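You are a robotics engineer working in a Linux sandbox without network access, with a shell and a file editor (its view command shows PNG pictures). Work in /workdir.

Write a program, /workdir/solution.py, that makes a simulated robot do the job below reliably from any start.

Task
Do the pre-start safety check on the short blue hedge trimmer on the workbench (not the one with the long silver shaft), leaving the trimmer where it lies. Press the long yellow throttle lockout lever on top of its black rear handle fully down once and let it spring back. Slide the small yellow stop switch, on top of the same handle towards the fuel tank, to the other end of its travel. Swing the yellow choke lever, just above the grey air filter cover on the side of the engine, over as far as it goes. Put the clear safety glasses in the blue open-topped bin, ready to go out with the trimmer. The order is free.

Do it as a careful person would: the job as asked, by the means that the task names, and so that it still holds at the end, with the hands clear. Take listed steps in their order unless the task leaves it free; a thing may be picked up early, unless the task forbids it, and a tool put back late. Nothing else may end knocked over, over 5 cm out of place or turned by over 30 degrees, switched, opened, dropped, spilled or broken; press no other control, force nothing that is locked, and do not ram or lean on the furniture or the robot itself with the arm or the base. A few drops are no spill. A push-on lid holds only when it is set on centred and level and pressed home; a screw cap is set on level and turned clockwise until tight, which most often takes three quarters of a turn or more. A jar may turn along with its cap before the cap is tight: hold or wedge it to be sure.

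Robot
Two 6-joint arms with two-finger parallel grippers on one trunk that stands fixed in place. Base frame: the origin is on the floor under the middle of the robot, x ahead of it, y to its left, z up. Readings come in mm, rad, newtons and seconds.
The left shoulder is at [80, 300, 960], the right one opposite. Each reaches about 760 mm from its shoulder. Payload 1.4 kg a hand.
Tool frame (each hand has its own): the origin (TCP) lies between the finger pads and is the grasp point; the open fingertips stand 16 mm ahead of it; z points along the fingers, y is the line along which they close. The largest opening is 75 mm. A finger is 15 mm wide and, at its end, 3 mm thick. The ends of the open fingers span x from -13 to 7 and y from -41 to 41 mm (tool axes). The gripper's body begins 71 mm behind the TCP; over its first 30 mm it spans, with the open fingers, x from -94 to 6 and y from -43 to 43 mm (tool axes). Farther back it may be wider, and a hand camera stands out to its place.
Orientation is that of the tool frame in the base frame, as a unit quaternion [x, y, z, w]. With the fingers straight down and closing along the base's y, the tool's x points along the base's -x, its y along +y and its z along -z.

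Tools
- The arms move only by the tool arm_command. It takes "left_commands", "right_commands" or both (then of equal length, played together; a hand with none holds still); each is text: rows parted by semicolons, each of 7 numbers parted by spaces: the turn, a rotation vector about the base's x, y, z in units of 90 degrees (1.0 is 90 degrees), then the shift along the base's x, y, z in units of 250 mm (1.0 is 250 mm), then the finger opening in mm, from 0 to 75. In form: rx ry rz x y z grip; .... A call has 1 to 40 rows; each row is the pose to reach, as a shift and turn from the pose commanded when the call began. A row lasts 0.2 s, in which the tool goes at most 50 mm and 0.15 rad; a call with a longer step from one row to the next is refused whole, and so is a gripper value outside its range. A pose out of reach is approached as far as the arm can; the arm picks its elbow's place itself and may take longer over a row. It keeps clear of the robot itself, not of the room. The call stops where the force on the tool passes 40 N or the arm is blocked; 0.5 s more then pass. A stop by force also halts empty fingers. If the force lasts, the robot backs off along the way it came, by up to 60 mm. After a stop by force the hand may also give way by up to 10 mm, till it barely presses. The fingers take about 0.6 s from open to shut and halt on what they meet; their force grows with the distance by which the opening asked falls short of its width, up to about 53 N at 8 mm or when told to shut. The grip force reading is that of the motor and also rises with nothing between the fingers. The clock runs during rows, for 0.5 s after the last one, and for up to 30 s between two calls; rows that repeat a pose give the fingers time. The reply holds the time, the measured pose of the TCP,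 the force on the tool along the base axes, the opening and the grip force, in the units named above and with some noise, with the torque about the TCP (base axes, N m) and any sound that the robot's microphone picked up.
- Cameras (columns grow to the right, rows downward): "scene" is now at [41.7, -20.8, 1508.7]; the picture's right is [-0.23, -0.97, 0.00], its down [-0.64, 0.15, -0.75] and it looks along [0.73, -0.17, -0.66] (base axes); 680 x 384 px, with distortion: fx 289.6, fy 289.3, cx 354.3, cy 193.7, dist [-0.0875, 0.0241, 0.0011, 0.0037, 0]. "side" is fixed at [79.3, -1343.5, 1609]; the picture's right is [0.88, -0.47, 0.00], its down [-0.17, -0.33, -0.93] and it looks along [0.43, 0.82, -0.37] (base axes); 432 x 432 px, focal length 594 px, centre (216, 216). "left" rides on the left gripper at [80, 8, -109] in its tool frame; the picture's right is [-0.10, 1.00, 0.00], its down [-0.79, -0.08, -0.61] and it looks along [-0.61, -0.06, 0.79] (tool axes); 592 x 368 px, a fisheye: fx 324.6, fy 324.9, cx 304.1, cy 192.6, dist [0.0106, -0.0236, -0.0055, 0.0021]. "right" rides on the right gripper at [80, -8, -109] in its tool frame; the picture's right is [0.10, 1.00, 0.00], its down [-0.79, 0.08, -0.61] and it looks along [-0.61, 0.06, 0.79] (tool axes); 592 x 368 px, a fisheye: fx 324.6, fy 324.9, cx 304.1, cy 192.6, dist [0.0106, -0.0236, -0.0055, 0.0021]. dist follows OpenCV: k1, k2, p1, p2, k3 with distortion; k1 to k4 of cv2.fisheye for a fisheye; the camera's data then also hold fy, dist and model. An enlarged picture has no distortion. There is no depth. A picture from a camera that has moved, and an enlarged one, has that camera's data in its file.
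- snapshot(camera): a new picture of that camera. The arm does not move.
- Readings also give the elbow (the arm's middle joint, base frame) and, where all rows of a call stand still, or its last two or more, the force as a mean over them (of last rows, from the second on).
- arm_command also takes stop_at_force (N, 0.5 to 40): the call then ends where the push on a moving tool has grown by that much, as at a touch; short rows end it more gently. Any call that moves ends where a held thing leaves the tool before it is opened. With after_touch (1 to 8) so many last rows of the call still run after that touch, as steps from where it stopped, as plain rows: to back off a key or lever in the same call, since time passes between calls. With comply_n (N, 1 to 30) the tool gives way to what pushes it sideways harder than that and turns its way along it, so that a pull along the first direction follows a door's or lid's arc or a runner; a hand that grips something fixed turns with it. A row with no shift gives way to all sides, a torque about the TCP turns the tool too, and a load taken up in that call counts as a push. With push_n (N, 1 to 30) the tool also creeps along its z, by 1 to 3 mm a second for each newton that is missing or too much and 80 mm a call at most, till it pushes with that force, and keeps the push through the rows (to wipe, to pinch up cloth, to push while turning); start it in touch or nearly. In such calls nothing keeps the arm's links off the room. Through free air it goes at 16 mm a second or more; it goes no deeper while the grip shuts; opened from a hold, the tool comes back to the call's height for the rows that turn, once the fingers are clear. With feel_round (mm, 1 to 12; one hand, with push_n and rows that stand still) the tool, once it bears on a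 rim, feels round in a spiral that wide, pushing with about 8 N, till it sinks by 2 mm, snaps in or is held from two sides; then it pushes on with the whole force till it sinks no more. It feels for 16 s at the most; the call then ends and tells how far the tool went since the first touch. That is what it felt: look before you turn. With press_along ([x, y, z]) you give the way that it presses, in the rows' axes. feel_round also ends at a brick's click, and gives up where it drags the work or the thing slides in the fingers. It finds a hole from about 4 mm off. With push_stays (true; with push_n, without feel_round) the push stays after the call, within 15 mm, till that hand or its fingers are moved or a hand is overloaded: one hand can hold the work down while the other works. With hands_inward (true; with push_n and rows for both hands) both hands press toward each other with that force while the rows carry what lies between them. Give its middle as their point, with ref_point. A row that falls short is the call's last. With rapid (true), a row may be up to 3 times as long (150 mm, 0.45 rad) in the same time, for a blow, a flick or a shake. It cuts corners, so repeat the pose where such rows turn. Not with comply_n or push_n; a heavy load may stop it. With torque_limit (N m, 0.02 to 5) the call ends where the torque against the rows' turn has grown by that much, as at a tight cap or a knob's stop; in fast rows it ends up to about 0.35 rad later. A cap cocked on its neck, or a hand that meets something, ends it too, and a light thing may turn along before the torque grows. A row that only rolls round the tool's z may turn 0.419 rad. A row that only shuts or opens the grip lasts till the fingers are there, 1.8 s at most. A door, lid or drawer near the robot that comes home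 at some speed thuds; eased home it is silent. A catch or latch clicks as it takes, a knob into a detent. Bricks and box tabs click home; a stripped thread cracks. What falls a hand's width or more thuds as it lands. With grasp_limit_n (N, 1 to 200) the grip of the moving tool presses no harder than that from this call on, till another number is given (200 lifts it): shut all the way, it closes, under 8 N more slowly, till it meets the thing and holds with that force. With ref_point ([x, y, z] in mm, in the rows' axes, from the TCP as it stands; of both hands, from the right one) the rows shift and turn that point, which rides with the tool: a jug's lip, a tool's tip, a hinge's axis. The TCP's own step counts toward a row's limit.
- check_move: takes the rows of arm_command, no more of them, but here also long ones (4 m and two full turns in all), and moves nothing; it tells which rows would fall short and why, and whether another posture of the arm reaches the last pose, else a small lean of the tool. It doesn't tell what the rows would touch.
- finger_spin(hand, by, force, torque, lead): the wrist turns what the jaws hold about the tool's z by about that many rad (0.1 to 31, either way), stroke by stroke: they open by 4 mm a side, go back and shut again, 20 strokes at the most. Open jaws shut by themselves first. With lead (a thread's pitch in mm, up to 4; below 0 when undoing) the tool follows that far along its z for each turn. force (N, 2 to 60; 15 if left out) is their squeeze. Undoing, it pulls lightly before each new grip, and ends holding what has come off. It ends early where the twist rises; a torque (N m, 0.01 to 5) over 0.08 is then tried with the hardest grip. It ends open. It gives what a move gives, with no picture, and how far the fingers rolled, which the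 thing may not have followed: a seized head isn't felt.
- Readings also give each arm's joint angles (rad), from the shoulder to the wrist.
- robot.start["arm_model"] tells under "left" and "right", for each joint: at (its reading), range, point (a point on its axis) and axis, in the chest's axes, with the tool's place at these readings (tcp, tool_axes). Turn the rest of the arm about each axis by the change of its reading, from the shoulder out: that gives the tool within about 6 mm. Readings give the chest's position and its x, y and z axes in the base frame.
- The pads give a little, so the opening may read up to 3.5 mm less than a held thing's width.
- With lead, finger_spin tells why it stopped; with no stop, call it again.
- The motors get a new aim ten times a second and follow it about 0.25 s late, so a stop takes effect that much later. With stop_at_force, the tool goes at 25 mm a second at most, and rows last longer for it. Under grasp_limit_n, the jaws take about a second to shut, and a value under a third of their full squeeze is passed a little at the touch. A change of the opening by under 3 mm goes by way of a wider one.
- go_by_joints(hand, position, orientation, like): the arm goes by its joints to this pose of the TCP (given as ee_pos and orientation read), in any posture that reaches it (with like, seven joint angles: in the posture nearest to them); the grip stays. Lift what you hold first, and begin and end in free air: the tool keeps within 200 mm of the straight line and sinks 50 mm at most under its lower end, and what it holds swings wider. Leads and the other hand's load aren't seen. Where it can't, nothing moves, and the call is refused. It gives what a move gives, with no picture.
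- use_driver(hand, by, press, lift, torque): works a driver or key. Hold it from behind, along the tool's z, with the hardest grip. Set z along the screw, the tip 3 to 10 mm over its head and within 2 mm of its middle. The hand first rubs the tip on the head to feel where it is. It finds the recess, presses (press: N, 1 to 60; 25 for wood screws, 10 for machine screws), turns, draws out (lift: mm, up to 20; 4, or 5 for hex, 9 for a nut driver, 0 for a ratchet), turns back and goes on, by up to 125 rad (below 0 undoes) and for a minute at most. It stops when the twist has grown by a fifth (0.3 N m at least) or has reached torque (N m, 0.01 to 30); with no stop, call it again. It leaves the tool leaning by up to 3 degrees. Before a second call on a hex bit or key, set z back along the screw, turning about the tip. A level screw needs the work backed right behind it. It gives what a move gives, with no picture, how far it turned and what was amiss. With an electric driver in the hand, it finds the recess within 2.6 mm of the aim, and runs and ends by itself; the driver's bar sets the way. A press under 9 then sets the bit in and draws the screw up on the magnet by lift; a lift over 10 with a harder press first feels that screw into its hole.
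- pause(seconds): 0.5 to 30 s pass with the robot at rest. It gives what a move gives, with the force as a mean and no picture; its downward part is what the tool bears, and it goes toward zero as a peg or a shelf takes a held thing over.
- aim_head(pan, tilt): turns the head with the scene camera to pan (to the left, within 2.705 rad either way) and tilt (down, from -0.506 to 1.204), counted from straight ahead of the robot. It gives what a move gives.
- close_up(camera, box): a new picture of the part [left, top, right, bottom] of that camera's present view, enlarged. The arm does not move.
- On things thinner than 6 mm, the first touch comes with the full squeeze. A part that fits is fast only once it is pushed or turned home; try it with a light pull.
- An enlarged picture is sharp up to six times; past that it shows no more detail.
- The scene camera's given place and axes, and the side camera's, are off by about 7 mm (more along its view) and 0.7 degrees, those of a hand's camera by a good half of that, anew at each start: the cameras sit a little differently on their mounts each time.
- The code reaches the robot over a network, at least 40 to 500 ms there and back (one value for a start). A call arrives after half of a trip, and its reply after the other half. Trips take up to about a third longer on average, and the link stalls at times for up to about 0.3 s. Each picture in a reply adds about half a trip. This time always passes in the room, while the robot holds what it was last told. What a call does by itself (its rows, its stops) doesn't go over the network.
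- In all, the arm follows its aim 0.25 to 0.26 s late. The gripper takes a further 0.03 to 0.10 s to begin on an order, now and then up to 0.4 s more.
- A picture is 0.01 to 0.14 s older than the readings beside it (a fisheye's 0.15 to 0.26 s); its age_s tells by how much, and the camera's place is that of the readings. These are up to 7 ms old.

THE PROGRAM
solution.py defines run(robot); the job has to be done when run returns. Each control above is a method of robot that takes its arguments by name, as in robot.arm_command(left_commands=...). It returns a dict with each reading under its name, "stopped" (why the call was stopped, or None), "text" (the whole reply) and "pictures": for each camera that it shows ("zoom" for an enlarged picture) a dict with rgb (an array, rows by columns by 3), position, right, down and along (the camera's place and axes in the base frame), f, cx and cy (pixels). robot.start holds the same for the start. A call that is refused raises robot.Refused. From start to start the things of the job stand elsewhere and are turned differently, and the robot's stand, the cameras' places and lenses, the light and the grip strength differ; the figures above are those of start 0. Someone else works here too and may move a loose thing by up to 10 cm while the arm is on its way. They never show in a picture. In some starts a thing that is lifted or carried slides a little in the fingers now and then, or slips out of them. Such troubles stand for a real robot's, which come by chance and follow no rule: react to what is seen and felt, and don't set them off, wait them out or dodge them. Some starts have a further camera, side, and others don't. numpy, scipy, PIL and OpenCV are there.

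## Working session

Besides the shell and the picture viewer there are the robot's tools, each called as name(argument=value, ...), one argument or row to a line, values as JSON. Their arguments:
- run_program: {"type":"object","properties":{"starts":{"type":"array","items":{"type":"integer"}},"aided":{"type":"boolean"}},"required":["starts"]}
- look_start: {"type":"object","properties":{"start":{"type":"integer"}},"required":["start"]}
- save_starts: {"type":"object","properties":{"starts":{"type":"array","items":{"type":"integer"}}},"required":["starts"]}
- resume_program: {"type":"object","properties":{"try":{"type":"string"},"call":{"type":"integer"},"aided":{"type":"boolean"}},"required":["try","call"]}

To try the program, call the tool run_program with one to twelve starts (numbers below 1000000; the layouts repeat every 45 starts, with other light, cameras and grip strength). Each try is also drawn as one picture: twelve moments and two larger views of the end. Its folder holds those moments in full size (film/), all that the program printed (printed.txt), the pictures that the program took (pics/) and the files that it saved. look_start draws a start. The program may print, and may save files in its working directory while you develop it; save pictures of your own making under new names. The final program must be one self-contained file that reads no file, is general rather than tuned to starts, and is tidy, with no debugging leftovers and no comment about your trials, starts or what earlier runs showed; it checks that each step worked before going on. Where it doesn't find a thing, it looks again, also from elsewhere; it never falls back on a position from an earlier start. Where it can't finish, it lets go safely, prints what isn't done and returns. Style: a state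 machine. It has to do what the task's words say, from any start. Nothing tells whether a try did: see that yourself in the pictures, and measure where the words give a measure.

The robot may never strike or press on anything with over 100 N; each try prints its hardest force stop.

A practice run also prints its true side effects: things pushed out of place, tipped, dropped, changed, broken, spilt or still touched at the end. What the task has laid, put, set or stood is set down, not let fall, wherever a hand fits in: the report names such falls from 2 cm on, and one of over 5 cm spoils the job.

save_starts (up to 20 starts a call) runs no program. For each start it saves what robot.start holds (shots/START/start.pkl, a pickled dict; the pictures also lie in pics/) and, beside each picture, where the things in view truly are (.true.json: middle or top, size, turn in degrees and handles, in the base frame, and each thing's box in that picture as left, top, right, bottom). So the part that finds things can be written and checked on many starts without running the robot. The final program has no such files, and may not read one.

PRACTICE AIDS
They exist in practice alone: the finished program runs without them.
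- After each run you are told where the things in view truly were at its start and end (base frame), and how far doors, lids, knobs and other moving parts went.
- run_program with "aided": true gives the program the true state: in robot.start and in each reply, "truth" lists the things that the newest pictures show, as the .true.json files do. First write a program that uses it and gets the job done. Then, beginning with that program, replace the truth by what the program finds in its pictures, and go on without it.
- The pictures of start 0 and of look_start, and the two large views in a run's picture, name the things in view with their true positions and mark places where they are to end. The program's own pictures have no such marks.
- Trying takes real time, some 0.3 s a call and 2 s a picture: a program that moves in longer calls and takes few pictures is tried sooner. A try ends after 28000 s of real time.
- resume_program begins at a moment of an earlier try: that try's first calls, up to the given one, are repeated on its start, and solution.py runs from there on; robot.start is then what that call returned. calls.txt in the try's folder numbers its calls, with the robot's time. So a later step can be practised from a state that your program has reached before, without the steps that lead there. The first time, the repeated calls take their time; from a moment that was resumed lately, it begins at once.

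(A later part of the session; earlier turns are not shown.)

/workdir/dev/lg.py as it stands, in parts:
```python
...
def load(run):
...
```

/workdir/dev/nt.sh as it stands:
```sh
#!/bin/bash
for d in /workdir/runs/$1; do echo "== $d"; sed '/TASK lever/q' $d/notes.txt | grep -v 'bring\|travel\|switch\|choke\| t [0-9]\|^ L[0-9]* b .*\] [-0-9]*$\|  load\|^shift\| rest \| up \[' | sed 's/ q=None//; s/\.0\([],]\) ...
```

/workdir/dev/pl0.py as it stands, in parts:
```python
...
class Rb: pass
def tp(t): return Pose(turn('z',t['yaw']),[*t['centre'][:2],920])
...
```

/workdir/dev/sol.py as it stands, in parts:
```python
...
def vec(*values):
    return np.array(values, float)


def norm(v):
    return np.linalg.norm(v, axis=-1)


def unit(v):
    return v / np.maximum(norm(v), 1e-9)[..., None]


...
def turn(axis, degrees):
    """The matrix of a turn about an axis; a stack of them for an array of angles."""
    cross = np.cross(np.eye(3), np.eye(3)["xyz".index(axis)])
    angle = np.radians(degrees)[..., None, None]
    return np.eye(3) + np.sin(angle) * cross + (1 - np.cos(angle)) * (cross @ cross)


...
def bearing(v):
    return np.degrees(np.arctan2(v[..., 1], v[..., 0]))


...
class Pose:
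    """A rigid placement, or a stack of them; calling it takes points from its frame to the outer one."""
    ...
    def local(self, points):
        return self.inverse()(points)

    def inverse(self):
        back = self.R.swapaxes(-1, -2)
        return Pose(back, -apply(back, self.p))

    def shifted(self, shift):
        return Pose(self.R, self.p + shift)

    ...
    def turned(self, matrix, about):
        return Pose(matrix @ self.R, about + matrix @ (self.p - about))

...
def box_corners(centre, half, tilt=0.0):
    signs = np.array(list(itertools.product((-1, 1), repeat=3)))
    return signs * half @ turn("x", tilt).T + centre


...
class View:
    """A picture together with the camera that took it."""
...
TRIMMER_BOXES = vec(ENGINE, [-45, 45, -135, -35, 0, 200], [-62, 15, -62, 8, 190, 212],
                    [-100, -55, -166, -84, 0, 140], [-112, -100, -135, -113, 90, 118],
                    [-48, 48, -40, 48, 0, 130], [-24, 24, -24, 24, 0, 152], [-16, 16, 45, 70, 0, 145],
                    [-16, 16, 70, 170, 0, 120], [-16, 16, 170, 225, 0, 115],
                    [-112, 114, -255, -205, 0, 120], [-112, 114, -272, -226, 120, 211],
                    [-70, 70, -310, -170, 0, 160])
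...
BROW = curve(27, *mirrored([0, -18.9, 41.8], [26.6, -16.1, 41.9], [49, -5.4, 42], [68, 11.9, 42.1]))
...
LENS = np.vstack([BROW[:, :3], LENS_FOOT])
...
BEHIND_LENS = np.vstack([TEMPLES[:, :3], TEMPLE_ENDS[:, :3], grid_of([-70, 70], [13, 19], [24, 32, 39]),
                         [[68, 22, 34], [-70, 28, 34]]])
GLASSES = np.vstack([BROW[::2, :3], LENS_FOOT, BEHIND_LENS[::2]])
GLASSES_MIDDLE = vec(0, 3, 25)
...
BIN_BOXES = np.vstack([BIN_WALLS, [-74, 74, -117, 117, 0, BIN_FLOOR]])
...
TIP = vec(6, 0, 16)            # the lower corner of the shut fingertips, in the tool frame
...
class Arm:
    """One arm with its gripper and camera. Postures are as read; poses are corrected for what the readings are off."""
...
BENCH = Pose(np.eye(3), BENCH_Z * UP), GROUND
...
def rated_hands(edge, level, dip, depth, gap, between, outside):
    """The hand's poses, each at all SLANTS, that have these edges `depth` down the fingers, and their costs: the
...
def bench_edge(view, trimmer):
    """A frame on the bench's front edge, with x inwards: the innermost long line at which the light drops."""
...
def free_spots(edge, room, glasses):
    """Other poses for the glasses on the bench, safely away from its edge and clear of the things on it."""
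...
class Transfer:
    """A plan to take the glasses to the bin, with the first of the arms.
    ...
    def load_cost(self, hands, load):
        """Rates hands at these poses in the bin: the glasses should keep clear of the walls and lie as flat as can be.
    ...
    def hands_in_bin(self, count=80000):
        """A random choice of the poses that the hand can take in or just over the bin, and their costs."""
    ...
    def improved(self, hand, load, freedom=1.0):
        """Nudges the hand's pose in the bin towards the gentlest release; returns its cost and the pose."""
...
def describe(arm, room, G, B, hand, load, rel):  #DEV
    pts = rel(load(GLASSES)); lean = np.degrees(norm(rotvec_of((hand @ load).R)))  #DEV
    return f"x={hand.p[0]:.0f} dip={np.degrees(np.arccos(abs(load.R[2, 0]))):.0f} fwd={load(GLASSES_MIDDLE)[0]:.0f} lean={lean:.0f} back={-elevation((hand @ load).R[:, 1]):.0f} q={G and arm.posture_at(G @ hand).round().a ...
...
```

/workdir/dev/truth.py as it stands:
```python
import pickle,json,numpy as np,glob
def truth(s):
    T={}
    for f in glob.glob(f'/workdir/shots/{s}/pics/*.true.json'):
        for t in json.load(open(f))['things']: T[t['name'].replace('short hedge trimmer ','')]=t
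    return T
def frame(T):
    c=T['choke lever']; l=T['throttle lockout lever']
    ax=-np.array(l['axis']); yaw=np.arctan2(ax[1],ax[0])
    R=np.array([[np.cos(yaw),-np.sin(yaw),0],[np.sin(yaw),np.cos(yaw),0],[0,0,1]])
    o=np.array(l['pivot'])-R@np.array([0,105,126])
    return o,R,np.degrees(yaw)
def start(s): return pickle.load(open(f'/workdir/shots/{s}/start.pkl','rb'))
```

```bash
cd /workdir/dev; cat pl1.py; cat > pz0.py <<'EOF'
from pl0 import tr,Rb,tp,time,sys
from sol import *
import sol
np.set_printoptions(linewidth=220,suppress=True)
def scene(s,dB=(0,0),dG=(0,0,0)):
    T=tr.truth(s); r=Rb(); r.start=tr.start(s); o,R,yaw=tr.frame(T); P=Pose(R,o); G=tp(T['safety glasses']); B=tp(T['parts bin']).shifted(vec(*dB,0))
    G=G.shifted(G.R@vec(0,-5,0)); G=G.turned(turn('z',dG[2]),G.p).shifted(vec(*dG[:2],0))
    arms=sorted([Arm(r,k) for k in ('left','right')],key=lambda a:norm(B.p-a.base)); room=[BENCH,(P,TRIMMER_BOXES),(B,BIN_BOXES)]
    n=sol.note; sol.note=lambda *a:None; edge=bench_edge(View(r.start['pictures']['scene']),P); sol.note=n
    return arms,room,G,B,edge
EOF
cat > pz1.py <<'EOF'
# release cost by grip, with an extended table
from pz0 import *
def P_(x,flip,dip):
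    b=BROW[np.abs(BROW[:,0]-x).argmin()]; return rated_hands(b[None,None,:3],turn('z',bearing(b[3:])+flip)[None,None],np.array([[dip]]),-6,26,LENS,BEHIND_LENS)
for s in map(int,sys.argv[1:]):
    arms,room,G,B,edge=scene(s); t=Transfer.__new__(Transfer); t.arm,t.room,t.bin_pose,t.tried,t.rng,t.rest,t.gap=arms[0],room,B,[],np.random.default_rng(0),0,26
    hands,tight=t.hands_in_bin(); print(s,len(tight),'edge x',edge.p.round())
    for x in (-48,48,41,30,-55,55):
      for flip in ((0,) if x<0 else (180,)):
        out=[]
        for dip in (54,72,90,108,120,132,144):
            H,c0=P_(x,flip,dip); load=H[0,0].inverse(); c=tight+t.load_cost(hands,load)
            cost,rel=min((t.improved(hands[i],load) for i in np.argsort(c)[:2]),key=lambda a:a[0])
            out.append(f"{dip}:g{c0.min():.0f}/{cost:.0f}/f{rel(load(GLASSES_MIDDLE))[2]-28:.0f}/l{rel(load(GLASSES))[:,2].min()-3:.0f}")
        print('  ',x,flip,round(load(GLASSES_MIDDLE)[0]),*out)
EOF
python3 pz1.py 44 24 36 > o1.txt & python3 pz1.py 23 28 15 > o2.txt; wait; cat o1.txt o2.txt
```

```text
from pl0 import tr,Rb,tp,time,sys
from sol import *
import os
rest=int(os.environ.get('REST',0))
for a in sys.argv[1:] or map(str,range(45)):
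    s,*g=map(int,a.split(','))
    t0=time.time(); T=tr.truth(s); r=Rb(); r.start=tr.start(s); o,R,yaw=tr.frame(T); P=Pose(R,o); G=tp(T['safety glasses']); B=tp(T['parts bin'])
    if g: G=Pose(turn('z',g[2]),[*g[:2],920])
    G=resting(rest,G.p).turned(G.R,G.p); arms=[Arm(r,'right'),Arm(r,'left')]; room=[BENCH,(P,TRIMMER_BOXES),(B,BIN_BOXES)]
    print(a,end=' ')
    try: Transfer(arms,room,G,B,free_spots(bench_edge(View(r.start['pictures']['scene']),P),room,G),[])
    except Trouble as e: print(e)
    if sys.argv[1:]: print(round(time.time()-t0,1))
44 440 edge x [565. 180. 920.]
   -48 0 -39 54:g5/272/f73/l68 72:g5/312/f83/l71 90:g2/345/f89/l72 108:g10/359/f94/l59 120:g120/384/f100/l62 132:g389/516/f113/l80 144:g586/634/f113/l80
   48 180 -39 54:g11/228/f61/l56 72:g11/269/f72/l58 90:g47/324/f85/l63 108:g44/355/f94/l56 120:g120/379/f99/l58 132:g389/501/f103/l63 144:g586/629/f104/l62
   41 180 -36 54:g6/226/f62/l54 72:g6/269/f72/l55 90:g3/303/f81/l51 108:g11/328/f87/l46 120:g144/356/f94/l50 132:g400/474/f105/l71 144:g590/603/f108/l62
   30 180 -32 54:g3/223/f61/l52 72:g3/258/f69/l50 90:g3/275/f74/l41 108:g9/303/f81/l38 120:g119/331/f88/l42 132:g429/439/f89/l42 144:g601/576/f93/l45
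   -55 0 -41 54:g9/261/f68/l60 72:g6/315/f83/l75 90:g8/337/f88/l73 108:g133/379/f98/l70 120:g247/398/f103/l67 132:g424/509/f112/l82 144:g617/647/f107/l77
   55 180 -41 54:g17/227/f62/l58 72:g49/275/f73/l59 90:g118/336/f89/l65 108:g203/367/f94/l72 120:g267/392/f102/l64 132:g424/517/f114/l81 144:g617/649/f107/l70
24 381 edge x [466. 123. 920.]
   -48 0 -39 54:g5/278/f73/l69 72:g5/322/f86/l75 90:g2/366/f96/l79 108:g10/393/f102/l65 120:g120/429/f109/l77 132:g389/553/f122/l89 144:g586/700/f118/l75
   48 180 -39 54:g11/275/f73/l69 72:g11/321/f85/l70 90:g47/361/f94/l68 108:g44/396/f103/l69 120:g120/436/f111/l86 132:g389/546/f113/l86 144:g586/691/f110/l85
   41 180 -36 54:g6/281/f76/l66 72:g6/315/f85/l65 90:g3/337/f89/l56 108:g11/364/f96/l54 120:g144/416/f106/l71 132:g400/553/f111/l66 144:g590/680/f113/l70
   30 180 -32 54:g3/347/f91/l72 72:g3/297/f79/l58 90:g3/310/f83/l46 108:g9/354/f92/l47 120:g119/387/f101/l54 132:g429/523/f105/l58 144:g601/657/f107/l62
   -55 0 -41 54:g9/278/f74/l68 72:g6/322/f86/l76 90:g8/361/f94/l78 108:g133/404/f105/l69 120:g247/438/f111/l83 132:g424/561/f115/l85 144:g617/693/f110/l83
   55 180 -41 54:g17/276/f74/l70 72:g49/321/f85/l71 90:g118/367/f95/l74 108:g203/402/f104/l69 120:g267/437/f111/l90 132:g424/579/f110/l87 144:g617/687/f118/l94
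36 462 edge x [532. 198. 920.]
   -48 0 -39 54:g5/319/f84/l76 72:g5/365/f95/l81 90:g2/282/f74/l33 108:g10/322/f84/l37 120:g120/399/f92/l60 132:g389/547/f97/l65 144:g586/695/f103/l73
   48 180 -39 54:g11/16/f10/l0 72:g11/66/f23/l2 90:g47/108/f31/l6 108:g44/163/f45/l10 120:g120/195/f44/l10 132:g389/360/f52/l14 144:g586/481/f99/l51
   41 180 -36 54:g6/21/f11/l-0 72:g6/54/f21/l-1 90:g3/89/f29/l-1 108:g11/102/f34/l-2 120:g144/204/f44/l3 132:g400/303/f38/l-1 144:g590/455/f45/l6
   30 180 -32 54:g3/20/f12/l-1 72:g3/37/f16/l-6 90:g3/44/f24/l-10 108:g9/45/f31/l-12 120:g119/109/f31/l-12 132:g429/233/f34/l-9 144:g601/404/f39/l-0
   -55 0 -41 54:g9/302/f78/l74 72:g6/349/f90/l80 90:g8/302/f80/l39 108:g133/347/f90/l43 120:g247/416/f97/l68 132:g424/576/f107/l78 144:g617/702/f101/l75
   55 180 -41 54:g17/16/f10/l0 72:g49/72/f22/l5 90:g118/116/f31/l8 108:g203/148/f39/l12 120:g267/216/f51/l24 132:g424/346/f53/l20 144:g617/517/f61/l24
23 187 edge x [520. 158. 920.]
   -48 0 -39 54:g5/251/f68/l59 72:g5/298/f80/l62 90:g2/345/f90/l63 108:g10/395/f101/l69 120:g120/481/f108/l73 132:g389/616/f111/l78 144:g586/783/f152/l103
   48 180 -39 54:g11/306/f82/l67 72:g11/362/f97/l74 90:g47/400/f104/l69 108:g44/399/f101/l78 120:g120/471/f122/l78 132:g389/596/f127/l80 144:g586/754/f137/l89
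   41 180 -36 54:g6/279/f76/l62 72:g6/325/f87/l61 90:g3/367/f97/l59 108:g11/402/f105/l61 120:g144/446/f117/l71 132:g400/565/f121/l74 144:g590/702/f132/l85
   30 180 -32 54:g3/273/f75/l60 72:g3/300/f81/l55 90:g3/333/f88/l50 108:g9/376/f99/l55 120:g119/408/f106/l60 132:g429/543/f115/l69 144:g601/674/f124/l81
   -55 0 -41 54:g9/252/f69/l64 72:g6/302/f81/l67 90:g8/357/f94/l74 108:g133/395/f101/l69 120:g247/487/f110/l79 132:g424/652/f121/l85 144:g617/792/f129/l99
   55 180 -41 54:g17/322/f87/l72 72:g49/384/f101/l76 90:g118/423/f110/l79 108:g203/466/f120/l82 120:g267/489/f126/l82 132:g424/625/f145/l99 144:g617/776/f140/l93
28 411 edge x [520. 197. 920.]
   -48 0 -39 54:g5/244/f67/l61 72:g5/295/f80/l64 90:g2/353/f93/l77 108:g10/373/f98/l56 120:g120/427/f109/l76 132:g389/538/f115/l67 144:g586/667/f112/l65
   48 180 -39 54:g11/277/f73/l68 72:g11/326/f85/l68 90:g47/368/f95/l71 108:g44/394/f101/l75 120:g120/415/f104/l68 132:g389/537/f111/l85 144:g586/664/f114/l88
   41 180 -36 54:g6/275/f74/l65 72:g6/306/f80/l62 90:g3/331/f87/l57 108:g11/356/f93/l56 120:g144/393/f103/l62 132:g400/527/f110/l77 144:g590/646/f111/l77
   30 180 -32 54:g3/291/f77/l64 72:g3/292/f78/l57 90:g3/310/f83/l48 108:g9/350/f92/l50 120:g119/379/f99/l55 132:g429/506/f103/l59 144:g601/637/f114/l75
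   -55 0 -41 54:g9/256/f69/l62 72:g6/303/f81/l70 90:g8/343/f91/l71 108:g133/387/f99/l73 120:g247/431/f111/l76 132:g424/531/f113/l81 144:g617/718/f116/l71
   55 180 -41 54:g17/269/f71/l68 72:g49/324/f85/l71 90:g118/365/f95/l75 108:g203/400/f103/l79 120:g267/435/f110/l89 132:g424/555/f114/l92 144:g617/670/f116/l94
15 1188 edge x [ 421. -379.  920.]
   -48 0 -39 54:g5/90/f25/l14 72:g5/150/f40/l36 90:g2/191/f53/l44 108:g10/221/f58/l41 120:g120/199/f50/l28 132:g389/186/f48/l20 144:g586/226/f52/l20
   48 180 -39 54:g11/4/f5/l2 72:g11/15/f9/l-0 90:g47/25/f14/l-10 108:g44/27/f16/l-12 120:g120/36/f14/l-10 132:g389/58/f24/l-8 144:g586/275/f62/l23
   41 180 -36 54:g6/5/f7/l2 72:g6/16/f10/l1 90:g3/21/f15/l-12 108:g11/27/f19/l-12 120:g144/33/f17/l-12 132:g400/38/f22/l-12 144:g590/272/f58/l15
   30 180 -32 54:g3/8/f10/l1 72:g3/19/f10/l0 90:g3/22/f18/l-12 108:g9/30/f22/l-12 120:g119/36/f19/l-13 132:g429/42/f30/l-12 144:g601/259/f63/l17
   -55 0 -41 54:g9/88/f25/l17 72:g6/150/f40/l32 90:g8/195/f52/l43 108:g133/238/f61/l45 120:g247/209/f52/l32 132:g424/197/f51/l25 144:g617/234/f54/l25
   55 180 -41 54:g17/4/f3/l2 72:g49/14/f10/l0 90:g118/27/f13/l-9 108:g203/32/f14/l-10 120:g267/38/f13/l-9 132:g424/200/f51/l29 144:g617/292/f64/l31
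```

```bash
cd /workdir/dev; cat > pz1.py <<'EOF'
# release cost by grip, with an extended table
from pz0 import *
def P_(x,flip,dip):
    b=BROW[np.abs(BROW[:,0]-x).argmin()]; return rated_hands(b[None,None,:3],turn('z',bearing(b[3:])+flip)[None,None],np.array([[dip]]),-6,26,LENS,BEHIND_LENS)
if __name__=='__main__':
  for s in map(int,sys.argv[1:]):
    arms,room,G,B,edge=scene(s); t=Transfer.__new__(Transfer); t.arm,t.room,t.bin_pose,t.tried,t.rng,t.rest,t.gap=arms[0],room,B,[],np.random.default_rng(0),0,26
    hands,tight=t.hands_in_bin(400000); print(s,len(tight),'edge x',edge.p.round(), 'lowest tips',np.sort(hands(TIP)[tight<20,2])[:5].round())
    best=[]
    for x in (-48,48,-41,41,-30,30):
      for flip in ((180,) if x<0 else (0,)):
        out=[]
        for dip in (36,54,72,90,108,120):
            H,c0=P_(x,flip,dip); load=H[0,0].inverse(); c=tight+t.load_cost(hands,load)
            cost,rel=min((t.improved(hands[i],load) for i in np.argsort(c)[:2]),key=lambda a:a[0])
            out.append(f"{dip}:g{c0.min():.0f}/{cost:.0f}/f{rel(load(GLASSES_MIDDLE))[2]-28:.0f}/l{rel(load(GLASSES))[:,2].min()-3:.0f}"); best.append((cost+c0.min(),describe(t.arm,room,None,B,H[0,0],load,rel),rel(TIP).round()))
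        print('  ',x,flip,round(load(GLASSES_MIDDLE)[0]),*out)
    for b in sorted(best,key=lambda b:b[0])[:2]: print('    ',round(b[0]),*b[1:])
EOF
python3 pz1.py 44 24 36 > o1.txt & python3 pz1.py 23 28 31 > o2.txt; wait; cat o1.txt o2.txt
```

```text
44 793 edge x [565. 180. 920.] lowest tips [86. 86. 89. 93. 93.]
   -48 180 17 36:g10/149/f43/l31 54:g4/103/f31/l17 72:g2/88/f28/l4 90:g2/67/f24/l-2 108:g12/85/f28/l0 120:g234/84/f32/l-6
   48 0 17 36:g32/123/f36/l27 54:g11/96/f29/l9 72:g10/62/f23/l-6 90:g7/32/f20/l-12 108:g12/39/f24/l-12 120:g234/80/f33/l-8
   -41 180 11 36:g7/150/f42/l35 54:g3/134/f38/l23 72:g2/99/f31/l7 90:g2/128/f37/l9 108:g8/112/f33/l2 120:g109/131/f36/l4
   41 0 11 36:g7/139/f41/l34 54:g3/97/f29/l12 72:g3/83/f28/l-2 90:g3/44/f23/l-11 108:g8/46/f28/l-12 120:g109/110/f38/l-4
   -30 180 6 36:g6/190/f53/l47 54:g2/151/f42/l28 72:g2/130/f36/l12 90:g3/125/f36/l5 108:g10/137/f39/l4 120:g139/148/f42/l3
   30 0 6 36:g6/158/f44/l35 54:g2/142/f41/l24 72:g2/129/f37/l9 90:g3/63/f28/l-10 108:g10/62/f33/l-10 120:g139/134/f42/l-1
     39 x=45 dip=90 fwd=30 lean=0 back=-0 q=None -> fall=20 low=-12 tilt=62 roll=-17 clear=3 q=[-2, 57, 33, 29, 18, -9] [20.  2. 76.]
     47 x=35 dip=90 fwd=24 lean=0 back=-0 q=None -> fall=23 low=-11 tilt=60 roll=-14 clear=3 q=[-2, 59, 30, 32, 12, -9] [23. 18. 71.]
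24 788 edge x [466. 123. 920.] lowest tips [ 96.  96.  97.  97. 100.]
   -48 180 17 36:g10/148/f43/l33 54:g4/117/f36/l17 72:g2/103/f31/l1 90:g2/87/f30/l-6 108:g12/121/f34/l6 120:g234/162/f44/l15
   48 0 17 36:g32/147/f43/l32 54:g11/132/f36/l13 72:g10/107/f30/l1 90:g7/87/f29/l-5 108:g12/110/f27/l-10 120:g234/168/f45/l9
   -41 180 11 36:g7/168/f47/l39 54:g3/143/f41/l22 72:g2/131/f38/l9 90:g2/116/f35/l-3 108:g8/149/f42/l5 120:g109/188/f51/l13
   41 0 11 36:g7/163/f46/l35 54:g3/141/f40/l19 72:g3/135/f37/l8 90:g3/122/f37/l-3 108:g8/152/f43/l6 120:g109/196/f52/l9
   -30 180 6 36:g6/197/f55/l48 54:g2/172/f48/l30 72:g2/159/f46/l18 90:g3/159/f45/l12 108:g10/168/f46/l9 120:g139/225/f60/l14
   30 0 6 36:g6/191/f53/l45 54:g2/173/f48/l30 72:g2/171/f47/l21 90:g3/158/f44/l13 108:g10/175/f48/l10 120:g139/213/f57/l15
     89 x=-45 dip=90 fwd=30 lean=0 back=-0 q=None -> fall=30 low=-6 tilt=70 roll=20 clear=3 q=[-18, 62, 29, 21, -22, 12] [31. 31. 90.]
     94 x=45 dip=90 fwd=30 lean=0 back=-0 q=None -> fall=29 low=-5 tilt=69 roll=-17 clear=3 q=[-17, 61, 29, 21, 18, -11] [ 30. -99.  87.]
36 1154 edge x [532. 198. 920.] lowest tips [56. 56. 60. 60. 64.]
   -48 180 17 36:g10/30/f10/l-3 54:g4/25/f15/l-12 72:g2/23/f17/l-12 90:g2/24/f17/l-12 108:g12/27/f17/l-12 120:g234/40/f20/l-12
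   48 0 17 36:g32/148/f41/l30 54:g11/106/f29/l9 72:g10/36/f24/l-12 90:g7/34/f22/l-12 108:g12/37/f25/l-12 120:g234/46/f28/l-12
   -41 180 11 36:g7/17/f10/l0 54:g3/24/f14/l-10 72:g2/21/f17/l-12 90:g2/24/f19/l-12 108:g8/28/f19/l-12 120:g109/45/f29/l-13
   41 0 11 36:g7/153/f44/l33 54:g3/128/f36/l16 72:g3/36/f25/l-12 90:g3/37/f23/l-12 108:g8/40/f28/l-12 120:g109/44/f31/l-12
   -30 180 6 36:g6/9/f10/l2 54:g2/24/f13/l-8 72:g2/23/f19/l-13 90:g3/26/f23/l-12 108:g10/34/f28/l-12 120:g139/49/f33/l-12
   30 0 6 36:g6/150/f41/l33 54:g2/125/f36/l21 72:g2/37/f27/l-12 90:g3/35/f28/l-13 108:g10/42/f32/l-12 120:g139/48/f33/l-12
     15 x=-31 dip=39 fwd=22 lean=0 back=0 q=None -> fall=10 low=2 tilt=19 roll=14 clear=4 q=[3, 64, 32, 20, 28, 28] [-42. -26.  47.]
     23 x=-37 dip=74 fwd=28 lean=0 back=0 q=None -> fall=17 low=-12 tilt=54 roll=6 clear=8 q=[7, 57, 44, 12, 36, 20] [-39. -53.  64.]
23 578 edge x [520. 158. 920.] lowest tips [ 93.  97. 101. 102. 102.]
   -48 180 17 36:g10/208/f58/l45 54:g4/174/f48/l27 72:g2/153/f43/l20 90:g2/140/f39/l10 108:g12/121/f37/l-0 120:g234/189/f45/l8
   48 0 17 36:g32/176/f48/l33 54:g11/125/f35/l12 72:g10/88/f29/l-1 90:g7/82/f30/l-5 108:g12/68/f29/l-10 120:g234/123/f36/l-3
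   -41 180 11 36:g7/200/f54/l38 54:g3/171/f47/l22 72:g2/146/f41/l9 90:g2/138/f41/l1 108:g8/160/f44/l7 120:g109/197/f51/l9
   41 0 11 36:g7/172/f48/l37 54:g3/144/f40/l18 72:g3/122/f35/l4 90:g3/111/f37/l-3 108:g8/141/f41/l0 120:g109/156/f43/l0
   -30 180 6 36:g6/199/f54/l39 54:g2/177/f49/l28 72:g2/173/f48/l17 90:g3/181/f49/l13 108:g10/188/f51/l10 120:g139/221/f59/l13
   30 0 6 36:g6/168/f46/l36 54:g2/154/f43/l23 72:g2/143/f40/l10 90:g3/156/f44/l8 108:g10/169/f47/l6 120:g139/195/f50/l6
     80 x=43 dip=75 fwd=23 lean=0 back=0 q=None -> fall=29 low=-10 tilt=84 roll=-21 clear=1 q=[-8, 61, 30, 22, 8, -19] [-38.  30.  86.]
     89 x=45 dip=90 fwd=30 lean=0 back=-0 q=None -> fall=30 low=-5 tilt=66 roll=-20 clear=1 q=[-8, 60, 29, 26, 10, -17] [-37.  41.  88.]
28 734 edge x [520. 197. 920.] lowest tips [86. 87. 87. 91. 92.]
   -48 180 17 36:g10/128/f37/l25 54:g4/95/f29/l9 72:g2/57/f23/l-6 90:g2/36/f22/l-12 108:g12/39/f23/l-12 120:g234/95/f34/l-5
   48 0 17 36:g32/145/f43/l35 54:g11/110/f34/l18 72:g10/96/f29/l3 90:g7/77/f26/l-3 108:g12/97/f31/l0 120:g234/133/f37/l15
   -41 180 11 36:g7/143/f41/l30 54:g3/110/f31/l12 72:g2/89/f29/l-0 90:g2/48/f26/l-11 108:g8/51/f32/l-12 120:g109/131/f41/l-1
   41 0 11 36:g7/176/f50/l41 54:g3/130/f37/l21 72:g3/117/f35/l11 90:g3/113/f32/l2 108:g8/129/f36/l3 120:g109/145/f39/l7
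   -30 180 6 36:g6/158/f43/l33 54:g2/140/f39/l22 72:g2/126/f35/l6 90:g3/100/f37/l-4 108:g10/74/f34/l-10 120:g139/156/f45/l2
   30 0 6 36:g6/201/f55/l47 54:g2/162/f45/l28 72:g2/144/f42/l17 90:g3/144/f41/l10 108:g10/149/f42/l6 120:g139/172/f47/l10
     38 x=-45 dip=90 fwd=30 lean=0 back=-0 q=None -> fall=22 low=-12 tilt=65 roll=19 clear=3 q=[-12, 58, 33, 24, -13, 15] [-24.  -6.  80.]
     50 x=-35 dip=90 fwd=24 lean=0 back=-0 q=None -> fall=26 low=-11 tilt=64 roll=20 clear=2 q=[-13, 59, 32, 26, -13, 16] [-25.   7.  77.]
31 644 edge x [524.   3. 920.] lowest tips [87. 92. 98. 98. 99.]
   -48 180 17 36:g10/189/f53/l43 54:g4/148/f43/l26 72:g2/111/f34/l12 90:g2/112/f33/l8 108:g12/117/f33/l7 120:g234/172/f44/l10
   48 0 17 36:g32/179/f50/l36 54:g11/149/f43/l22 72:g10/103/f32/l0 90:g7/73/f30/l-8 108:g12/61/f29/l-11 120:g234/168/f40/l0
   -41 180 11 36:g7/196/f53/l43 54:g3/170/f48/l29 72:g2/134/f39/l16 90:g2/139/f40/l11 108:g8/147/f41/l9 120:g109/195/f51/l10
   41 0 11 36:g7/185/f52/l41 54:g3/138/f38/l16 72:g3/120/f34/l2 90:g3/101/f36/l-5 108:g8/101/f36/l-7 120:g109/202/f44/l3
   -30 180 6 36:g6/219/f60/l51 54:g2/189/f52/l34 72:g2/161/f44/l18 90:g3/157/f44/l12 108:g10/178/f49/l13 120:g139/212/f57/l20
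   30 0 6 36:g6/186/f51/l40 54:g2/167/f45/l24 72:g2/161/f43/l9 90:g3/138/f40/l-1 108:g10/175/f48/l5 120:g139/197/f45/l-2
     73 x=43 dip=75 fwd=23 lean=0 back=0 q=None -> fall=29 low=-11 tilt=85 roll=-24 clear=2 q=[-9, 61, 30, 20, 7, -23] [-30. -23.  88.]
     80 x=45 dip=90 fwd=30 lean=0 back=-0 q=None -> fall=30 low=-8 tilt=70 roll=-24 clear=1 q=[-6, 61, 30, 21, 23, -17] [-12. -11.  91.]
```

```bash
cd /workdir/dev; cat > pz2.py <<'EOF'
from pz0 import *
import io,contextlib
for s in map(int,sys.argv[1:]):
  for pull in (0,40,80):
    arms,room,G,B,edge=scene(s); d=-pull*unit((B.p-arms[0].base)[:2]); arms,room,G,B,edge=scene(s,d)
    f=io.StringIO()
    with contextlib.redirect_stdout(f):
        try: Transfer(arms,room,G,B,free_spots(edge,room,G),[])
        except Trouble as e: print(e)
    print(s,pull,'edge gap',round(edge.local(B(box_corners([0,0,0],[74,117,0])))[:,0].min()),' | '.join(l.split(' q=')[0]+''.join(l.split('->')[1:]).split('q=')[0] for l in f.getvalue().split('\n')[1:]),flush=True)
EOF
python3 pz2.py 44 24 36 0 > o1.txt & python3 pz2.py 23 28 31 30 > o2.txt; wait; cat o1.txt o2.txt
```

```text
44 0 edge gap 65 direct 220 480 | staged 87 | stage right [ 630. -200.  945.] -139 [  1.  34.  73.  41. -35. -73.] | plan 0 87 19 x=49 dip=57 fwd=-20 lean=20 back=-16 fall=58 low=57 tilt=21 roll=18 clear=2  | 
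44 40 edge gap 26 direct 160 521 | staged 172 | plan 0 160 29 x=38 dip=48 fwd=-12 lean=20 back=-18 fall=39 low=38 tilt=10 roll=9 clear=1  | 
44 80 edge gap -14 direct 120 758 | staged 214 | plan 0 120 95 x=16 dip=37 fwd=-0 lean=0 back=-0 fall=11 low=0 tilt=27 roll=21 clear=2  | 
24 0 edge gap 158 direct 105 1597 | staged 102 | plan 0 105 14 x=46 dip=85 fwd=32 lean=20 back=-16 fall=30 low=-0 tilt=62 roll=-11 clear=2  | 
24 40 edge gap 119 direct 38 1101 | plan 0 38 14 x=46 dip=90 fwd=30 lean=20 back=-16 fall=16 low=-12 tilt=55 roll=-8 clear=4  | 
24 80 edge gap 80 direct 25 813 | plan 0 25 5 x=-47 dip=71 fwd=34 lean=0 back=0 fall=12 low=-1 tilt=22 roll=9 clear=1  | 
36 0 edge gap 92 direct 256 797 | staged 69 | stage right [ 597. -410.  945.] -47 [-3. 35. 70. 50. 36. 67.] | plan 0 69 19 x=-39 dip=53 fwd=-15 lean=10 back=9 fall=54 low=50 tilt=30 roll=-23 clear=1  | 
36 40 edge gap 52 direct 104 669 | staged 65 | stage right [ 597. -200.  945.] -32 [21. 39. 62. 60. 39. 77.] | plan 0 65 19 x=-39 dip=53 fwd=-15 lean=10 back=9 fall=30 low=18 tilt=24 roll=2 clear=1  | 
36 80 edge gap 13 direct 34 629 | plan 0 34 23 x=-39 dip=48 fwd=-12 lean=10 back=9 fall=9 low=6 tilt=11 roll=-2 clear=2  | 
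0 0 edge gap 70 direct 6 1384 | plan 0 6 6 x=-40 dip=58 fwd=-18 lean=0 back=-0 fall=1 low=2 tilt=9 roll=-5 clear=16  | 
0 40 edge gap 33 direct 6 1274 | plan 0 6 6 x=-40 dip=58 fwd=-18 lean=0 back=-0 fall=-0 low=2 tilt=9 roll=-8 clear=14  | 
0 80 edge gap -3 direct 5 1155 | plan 0 5 5 x=-1 dip=60 fwd=3 lean=10 back=10 fall=1 low=2 tilt=6 roll=-6 clear=10  | 
23 0 edge gap 118 direct 178 1134 | staged 119 | stage right [ 570. -466.  945.] -62 [-15.  41.  58.  55.  26.  41.] | plan 0 119 6 x=-1 dip=54 fwd=5 lean=10 back=10 fall=55 low=39 tilt=34 roll=-15 clear=2  | 
23 40 edge gap 79 direct 124 850 | staged 54 | stage right [ 585. -256.  945.] -32 [ 7. 36. 66. 48. 22. 34.] | plan 0 54 6 x=-1 dip=54 fwd=5 lean=10 back=10 fall=36 low=27 tilt=23 roll=-15 clear=1  | 
23 80 edge gap 39 direct 43 730 | plan 0 43 17 x=-38 dip=48 fwd=-12 lean=0 back=-0 fall=11 low=-1 tilt=25 roll=-23 clear=1  | 
28 0 edge gap 93 direct 104 831 | staged 79 | stage right [ 570. -329.  945.] -71 [ -7.  34.  71.  58. -40. -78.] | plan 0 79 10 x=-49 dip=57 fwd=32 lean=10 back=8 fall=42 low=31 tilt=21 roll=-3 clear=2  | 
28 40 edge gap 53 direct 37 573 | plan 0 37 14 x=46 dip=90 fwd=30 lean=20 back=-16 fall=15 low=-12 tilt=55 roll=-8 clear=2  | 
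28 80 edge gap 14 direct 32 494 | plan 0 32 15 x=36 dip=90 fwd=24 lean=20 back=-18 fall=15 low=-12 tilt=47 roll=-11 clear=6  | 
31 0 edge gap 122 direct 127 1662 | staged 135 | plan 0 127 15 x=-46 dip=80 fwd=33 lean=20 back=-16 fall=34 low=11 tilt=53 roll=1 clear=1  | 
31 40 edge gap 84 direct 45 1526 | plan 0 45 15 x=46 dip=85 fwd=32 lean=20 back=-16 fall=19 low=-12 tilt=54 roll=-20 clear=3  | 
31 80 edge gap 45 direct 41 1572 | plan 0 41 21 x=36 dip=90 fwd=24 lean=20 back=-18 fall=17 low=-12 tilt=49 roll=-12 clear=5  | 
30 0 edge gap 122 direct 83 1228 | staged 30 | stage right [ 516. -316.  945.] -74 [ 4. 22. 87. 53. 33. 76.] | plan 0 30 0 x=-1 dip=54 fwd=5 lean=0 back=0 fall=29 low=22 tilt=23 roll=-19 clear=1  | 
30 40 edge gap 82 direct 22 815 | plan 0 22 13 x=1 dip=42 fwd=7 lean=0 back=-0 fall=8 low=2 tilt=18 roll=-11 clear=3  | 
30 80 edge gap 42 direct 18 624 | plan 0 18 6 x=17 dip=54 fwd=17 lean=10 back=10 fall=10 low=-0 tilt=20 roll=-7 clear=9  | 
```

```bash
cd /workdir/dev; python3 - <<'EOF'
from pz1 import *
print(BROW[13:,:2].round(1).tolist(), bearing(BROW[13:,3:]).round())
for x in (44,49,53,57,61):
    print(x,[ (dip,P_(x,0,dip)[1][0].round().astype(int).tolist()[:9]) for dip in (72,90,102)])
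EOF
sed -e 's/for x in (-48,48,-41,41,-30,30)/for x in (-48,48,-53,53,-57,57)/; s/(36,54,72,90,108,120)/(54,72,90,102)/' pz1.py > pz3.py; python3 pz3.py 44 24 > o1.txt & python3 pz3.py 23 31 > o2.txt; wait; cat o1.txt o2.txt
```

```text
[[0.0, -18.9], [6.1, -18.8], [12.1, -18.5], [18.0, -17.8], [23.7, -16.8], [29.2, -15.3], [34.5, -13.5], [39.5, -11.2], [44.3, -8.5], [48.9, -5.5], [53.3, -2.1], [57.6, 1.5], [61.8, 5.4], [65.8, 9.6]] [ 0.  2.  5.  8. 12. 17. 22. 27. 31. 35. 39. 42. 44. 47.]
44 [(72, [4, 9, 5, 43, 12, 250, 21, 445, 31]), (90, [6, 11, 6, 124, 12, 336, 22, 536, 32]), (102, [7, 106, 9, 359, 13, 557, 23, 733, 32])]
49 [(72, [10, 34, 11, 105, 15, 306, 23, 496, 32]), (90, [9, 88, 7, 293, 12, 486, 22, 627, 32]), (102, [10, 237, 8, 421, 13, 600, 23, 768, 31])]
53 [(72, [132, 222, 85, 340, 84, 467, 129, 562, 197]), (90, [149, 279, 55, 418, 15, 595, 21, 759, 31]), (102, [144, 315, 46, 451, 18, 625, 23, 787, 31])]
57 [(72, [219, 272, 196, 401, 176, 567, 181, 723, 248]), (90, [211, 307, 157, 444, 148, 617, 110, 778, 55]), (102, [273, 330, 265, 510, 248, 679, 222, 803, 195])]
61 [(72, [486, 514, 447, 581, 444, 678, 432, 753, 423]), (90, [387, 477, 378, 626, 369, 767, 353, 871, 334]), (102, [486, 509, 485, 684, 474, 849, 454, 971, 433])]
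44 793 edge x [565. 180. 920.] lowest tips [86. 86. 89. 93. 93.]
   -48 180 26 54:g4/102/f31/l14 72:g2/90/f29/l4 90:g2/102/f31/l5 102:g7/100/f30/l2
   48 0 26 54:g11/82/f26/l9 72:g10/48/f20/l-8 90:g7/37/f23/l-12 102:g8/37/f23/l-12
   -53 180 29 54:g11/103/f32/l16 72:g5/62/f24/l-0 90:g5/68/f25/l-2 102:g18/89/f27/l3
   53 0 29 54:g108/84/f25/l5 72:g62/42/f18/l-8 90:g15/31/f18/l-12 102:g18/37/f22/l-12
   -57 180 32 54:g195/94/f30/l14 72:g11/66/f23/l2 90:g32/50/f21/l-7 102:g195/61/f24/l-7
   57 0 32 54:g246/66/f22/l2 72:g120/29/f16/l-12 90:g55/29/f18/l-12 102:g195/30/f17/l-12
     44 x=45 dip=90 fwd=30 lean=0 back=-0 q=None -> fall=23 low=-12 tilt=65 roll=-20 clear=2 q=[-4, 59, 33, 25, 21, -12] [ 17. -42.  81.]
     45 x=44 dip=80 fwd=26 lean=0 back=-0 q=None -> fall=23 low=-12 tilt=74 roll=-16 clear=3 q=[-2, 58, 32, 30, 20, -8] [ 16. -10.  79.]
24 788 edge x [466. 123. 920.] lowest tips [ 96.  96.  97.  97. 100.]
   -48 180 26 54:g4/117/f35/l14 72:g2/104/f32/l7 90:g2/85/f29/l-2 102:g7/90/f32/l-6
   48 0 26 54:g11/121/f35/l14 72:g10/104/f31/l4 90:g7/87/f31/l-5 102:g8/85/f31/l-8
   -53 180 29 54:g11/108/f33/l12 72:g5/81/f28/l-0 90:g5/71/f27/l-6 102:g18/79/f28/l-5
   53 0 29 54:g108/109/f33/l13 72:g62/82/f27/l-1 90:g15/62/f26/l-9 102:g18/67/f27/l-9
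   -57 180 32 54:g195/101/f32/l12 72:g11/67/f25/l-3 90:g32/58/f23/l-12 102:g195/60/f25/l-10
   57 0 32 54:g246/104/f31/l8 72:g120/73/f26/l-4 90:g55/51/f22/l-9 102:g195/53/f24/l-11
     77 x=-49 dip=90 fwd=33 lean=0 back=-0 q=None -> fall=27 low=-6 tilt=69 roll=16 clear=3 q=[-14, 61, 31, 21, -16, 11] [32. 63. 88.]
     77 x=49 dip=90 fwd=33 lean=0 back=-0 q=None -> fall=26 low=-9 tilt=71 roll=-21 clear=2 q=[-14, 62, 30, 20, 26, -12] [ 26. -91.  90.]
23 578 edge x [520. 158. 920.] lowest tips [ 93.  97. 101. 102. 102.]
   -48 180 26 54:g4/169/f48/l27 72:g2/154/f44/l20 90:g2/136/f38/l12 102:g7/130/f37/l3
   48 0 26 54:g11/123/f34/l11 72:g10/88/f29/l-1 90:g7/59/f27/l-9 102:g8/68/f29/l-8
   -53 180 29 54:g11/145/f39/l13 72:g5/138/f40/l15 90:g5/125/f35/l8 102:g18/119/f33/l4
   53 0 29 54:g108/119/f33/l9 72:g62/73/f26/l-5 90:g15/44/f24/l-11 102:g18/79/f30/l-7
   -57 180 32 54:g195/153/f44/l24 72:g11/124/f37/l12 90:g32/113/f32/l5 102:g195/92/f31/l-3
   57 0 32 54:g246/113/f31/l7 72:g120/70/f24/l-7 90:g55/41/f22/l-12 102:g195/64/f25/l-9
     59 x=49 dip=90 fwd=33 lean=0 back=-0 q=None -> fall=24 low=-11 tilt=69 roll=-23 clear=2 q=[-8, 60, 31, 20, 6, -22] [-38.  24.  88.]
     67 x=45 dip=90 fwd=30 lean=0 back=-0 q=None -> fall=27 low=-9 tilt=68 roll=-22 clear=3 q=[-8, 61, 31, 20, 4, -22] [-37.  23.  87.]
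31 644 edge x [524.   3. 920.] lowest tips [87. 92. 98. 98. 99.]
   -48 180 26 54:g4/136/f40/l22 72:g2/108/f33/l11 90:g2/123/f36/l10 102:g7/113/f33/l8
   48 0 26 54:g11/149/f43/l21 72:g10/82/f28/l-3 90:g7/64/f28/l-9 102:g8/55/f29/l-11
   -53 180 29 54:g11/134/f40/l23 72:g5/106/f32/l10 90:g5/103/f31/l6 102:g18/99/f30/l1
   53 0 29 54:g108/139/f39/l14 72:g62/70/f26/l-5 90:g15/53/f26/l-10 102:g18/46/f25/l-12
   -57 180 32 54:g195/127/f38/l21 72:g11/89/f28/l8 90:g32/97/f29/l7 102:g195/85/f26/l1
   57 0 32 54:g246/115/f33/l8 72:g120/55/f22/l-8 90:g55/45/f23/l-13 102:g195/41/f22/l-12
     63 x=44 dip=80 fwd=26 lean=0 back=-0 q=None -> fall=29 low=-11 tilt=80 roll=-23 clear=2 q=[-7, 61, 31, 21, 16, -18] [-19. -15.  88.]
     64 x=49 dip=81 fwd=29 lean=0 back=-0 q=None -> fall=25 low=-12 tilt=80 roll=-22 clear=1 q=[-9, 61, 30, 20, 13, -18] [-21.  -7.  88.]
```

```bash
cd /workdir/dev; ./nt.sh '065_start494' 140; grep -h "side effects\|fell" ../runs/06[34]_*/*.txt | head; ls ../runs/064_start494
```

```text
== /workdir/runs/065_start494
TASK glasses 1|edge -160.0 0.3|pinch False 21 490|direct 229 499|staged 89|stage right [ 639. -202. 945.] -139 [ 1. 37. 68. 45. -36. -73.]|plan 0 89 21 x=49 dip=57 lean=20 back=-16 -> fall=59 low=57 tilt=19 roll=15 clear=2 q=[-2 55 32 37 2 19]| L4 g 0.89 j=10/3 tip=[88 -6 87]| L5 g 0.77 j=3/1 tip=[55 -5 42]| L6 g 0.83 j=2/1 tip=[57 -8 51]| L7 g 0.77 j=2/1 tip=[61 -5 35]| L8 g 0.80 j=1/1 tip=[56 -6 50]| L9 g 0.85 j=2/2 tip=[40 -3 17]|gap 3.8|way out [0. 0. 0.] 29.0 29.0 14.0 140.0| L10 g held 0.82/0.77 j=8/7 tip=[ 36 -12 19]|release [ 0.4 1.5 -3.7] 3.8 [-4.2 0.6 -0.8]|[([643 -208 951] -139 23 [912 990])|gap 0.0|TASK glasses 2|edge -160.0 0.3|pinch False 8 362|direct 176 565|staged 209|plan 0 176 35 x=-51 dip=49 lean=10 back=8 -> fall=41 low=34 tilt=13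 roll=8 clear=2 q=[-8 59 31 27 -23 -4]| L15 g 0.82 j=11/3 tip=[-19 -20 83]| L16 g 0.63 j=1/0 tip=[-42 -8 47]| L17 g 0.47 LOST j=16/2 tip=[-48 7 20]|TROUBLE the glasses could not be recognised from the hand|TASK glasses 3|edge -160.0 0.3|pinch False 8 363|direct 201 565|staged 235|plan 0 201 20 x=-30 dip=45 lean=10 back=10 -> fall=51 low=43 tilt=16 roll=5 clear=1 q=[-8 58 31 34 -32 -13]| L22 g 0.85 j=11/3 tip=[ -2 -19 86]| L23 g 0.84 j=4/1 tip=[-19 -14 45]| L24 g 0.63 j=4/2 tip=[-37 -15 16]|gap 5.0|way out [0. 0. 0.] 32.0 32.0 24.0 77.0| L25 g held 0.78/0.74 j=2/7 tip=[-39 -12 21]| view 587 -0.07 0.93 [-26. 29. 55. 39. -24. -57.]| L26 b 0.91/0.88 j=16/4 tip=[-143 -129 210]| L27 g held 0.71/0.71 j=5/2 tip=[-43 -12 17]|re 208 f57| L28 g held 0.66/0.66 j=7/2 tip=[-39 -12 23]| L30 b 0.00/0.00 LOST j=0/0 tip=[-19 85 270]| L31 g held 0.80/0.80 j=1/3 tip=[-38 -12 22]| L33 b 0.00/0.00 LOST j=0/0 tip=[ -6 82 236]| L34 g held 0.72/0.72 j=1/0 tip=[-39 -12 23]| L36 b 0.82/0.53 j=4/1 tip=[ 8 86 187]|re 205 f56| L38 b 0.99/0.23 LOST j=9/1 tip=[ 21 68 131]|release [1.5 2.5 9.9] 4.7 [-8.7 0.8 -0.8]|[([715 -344 986] -142 17 [944 1029])|gap 0.0| view 659 -1.42 0.62 [-12. 39. 46. 37. 1. 104.]| L39 b 0.85/0.80 j=24/2 tip=[-22 -7 212]| pale 1482 1.0|[([704 -342 945] -133 0 [924 967])|TASK lever 1|
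calls.txt
film
film.png
pics
printed.txt
solution.py
```

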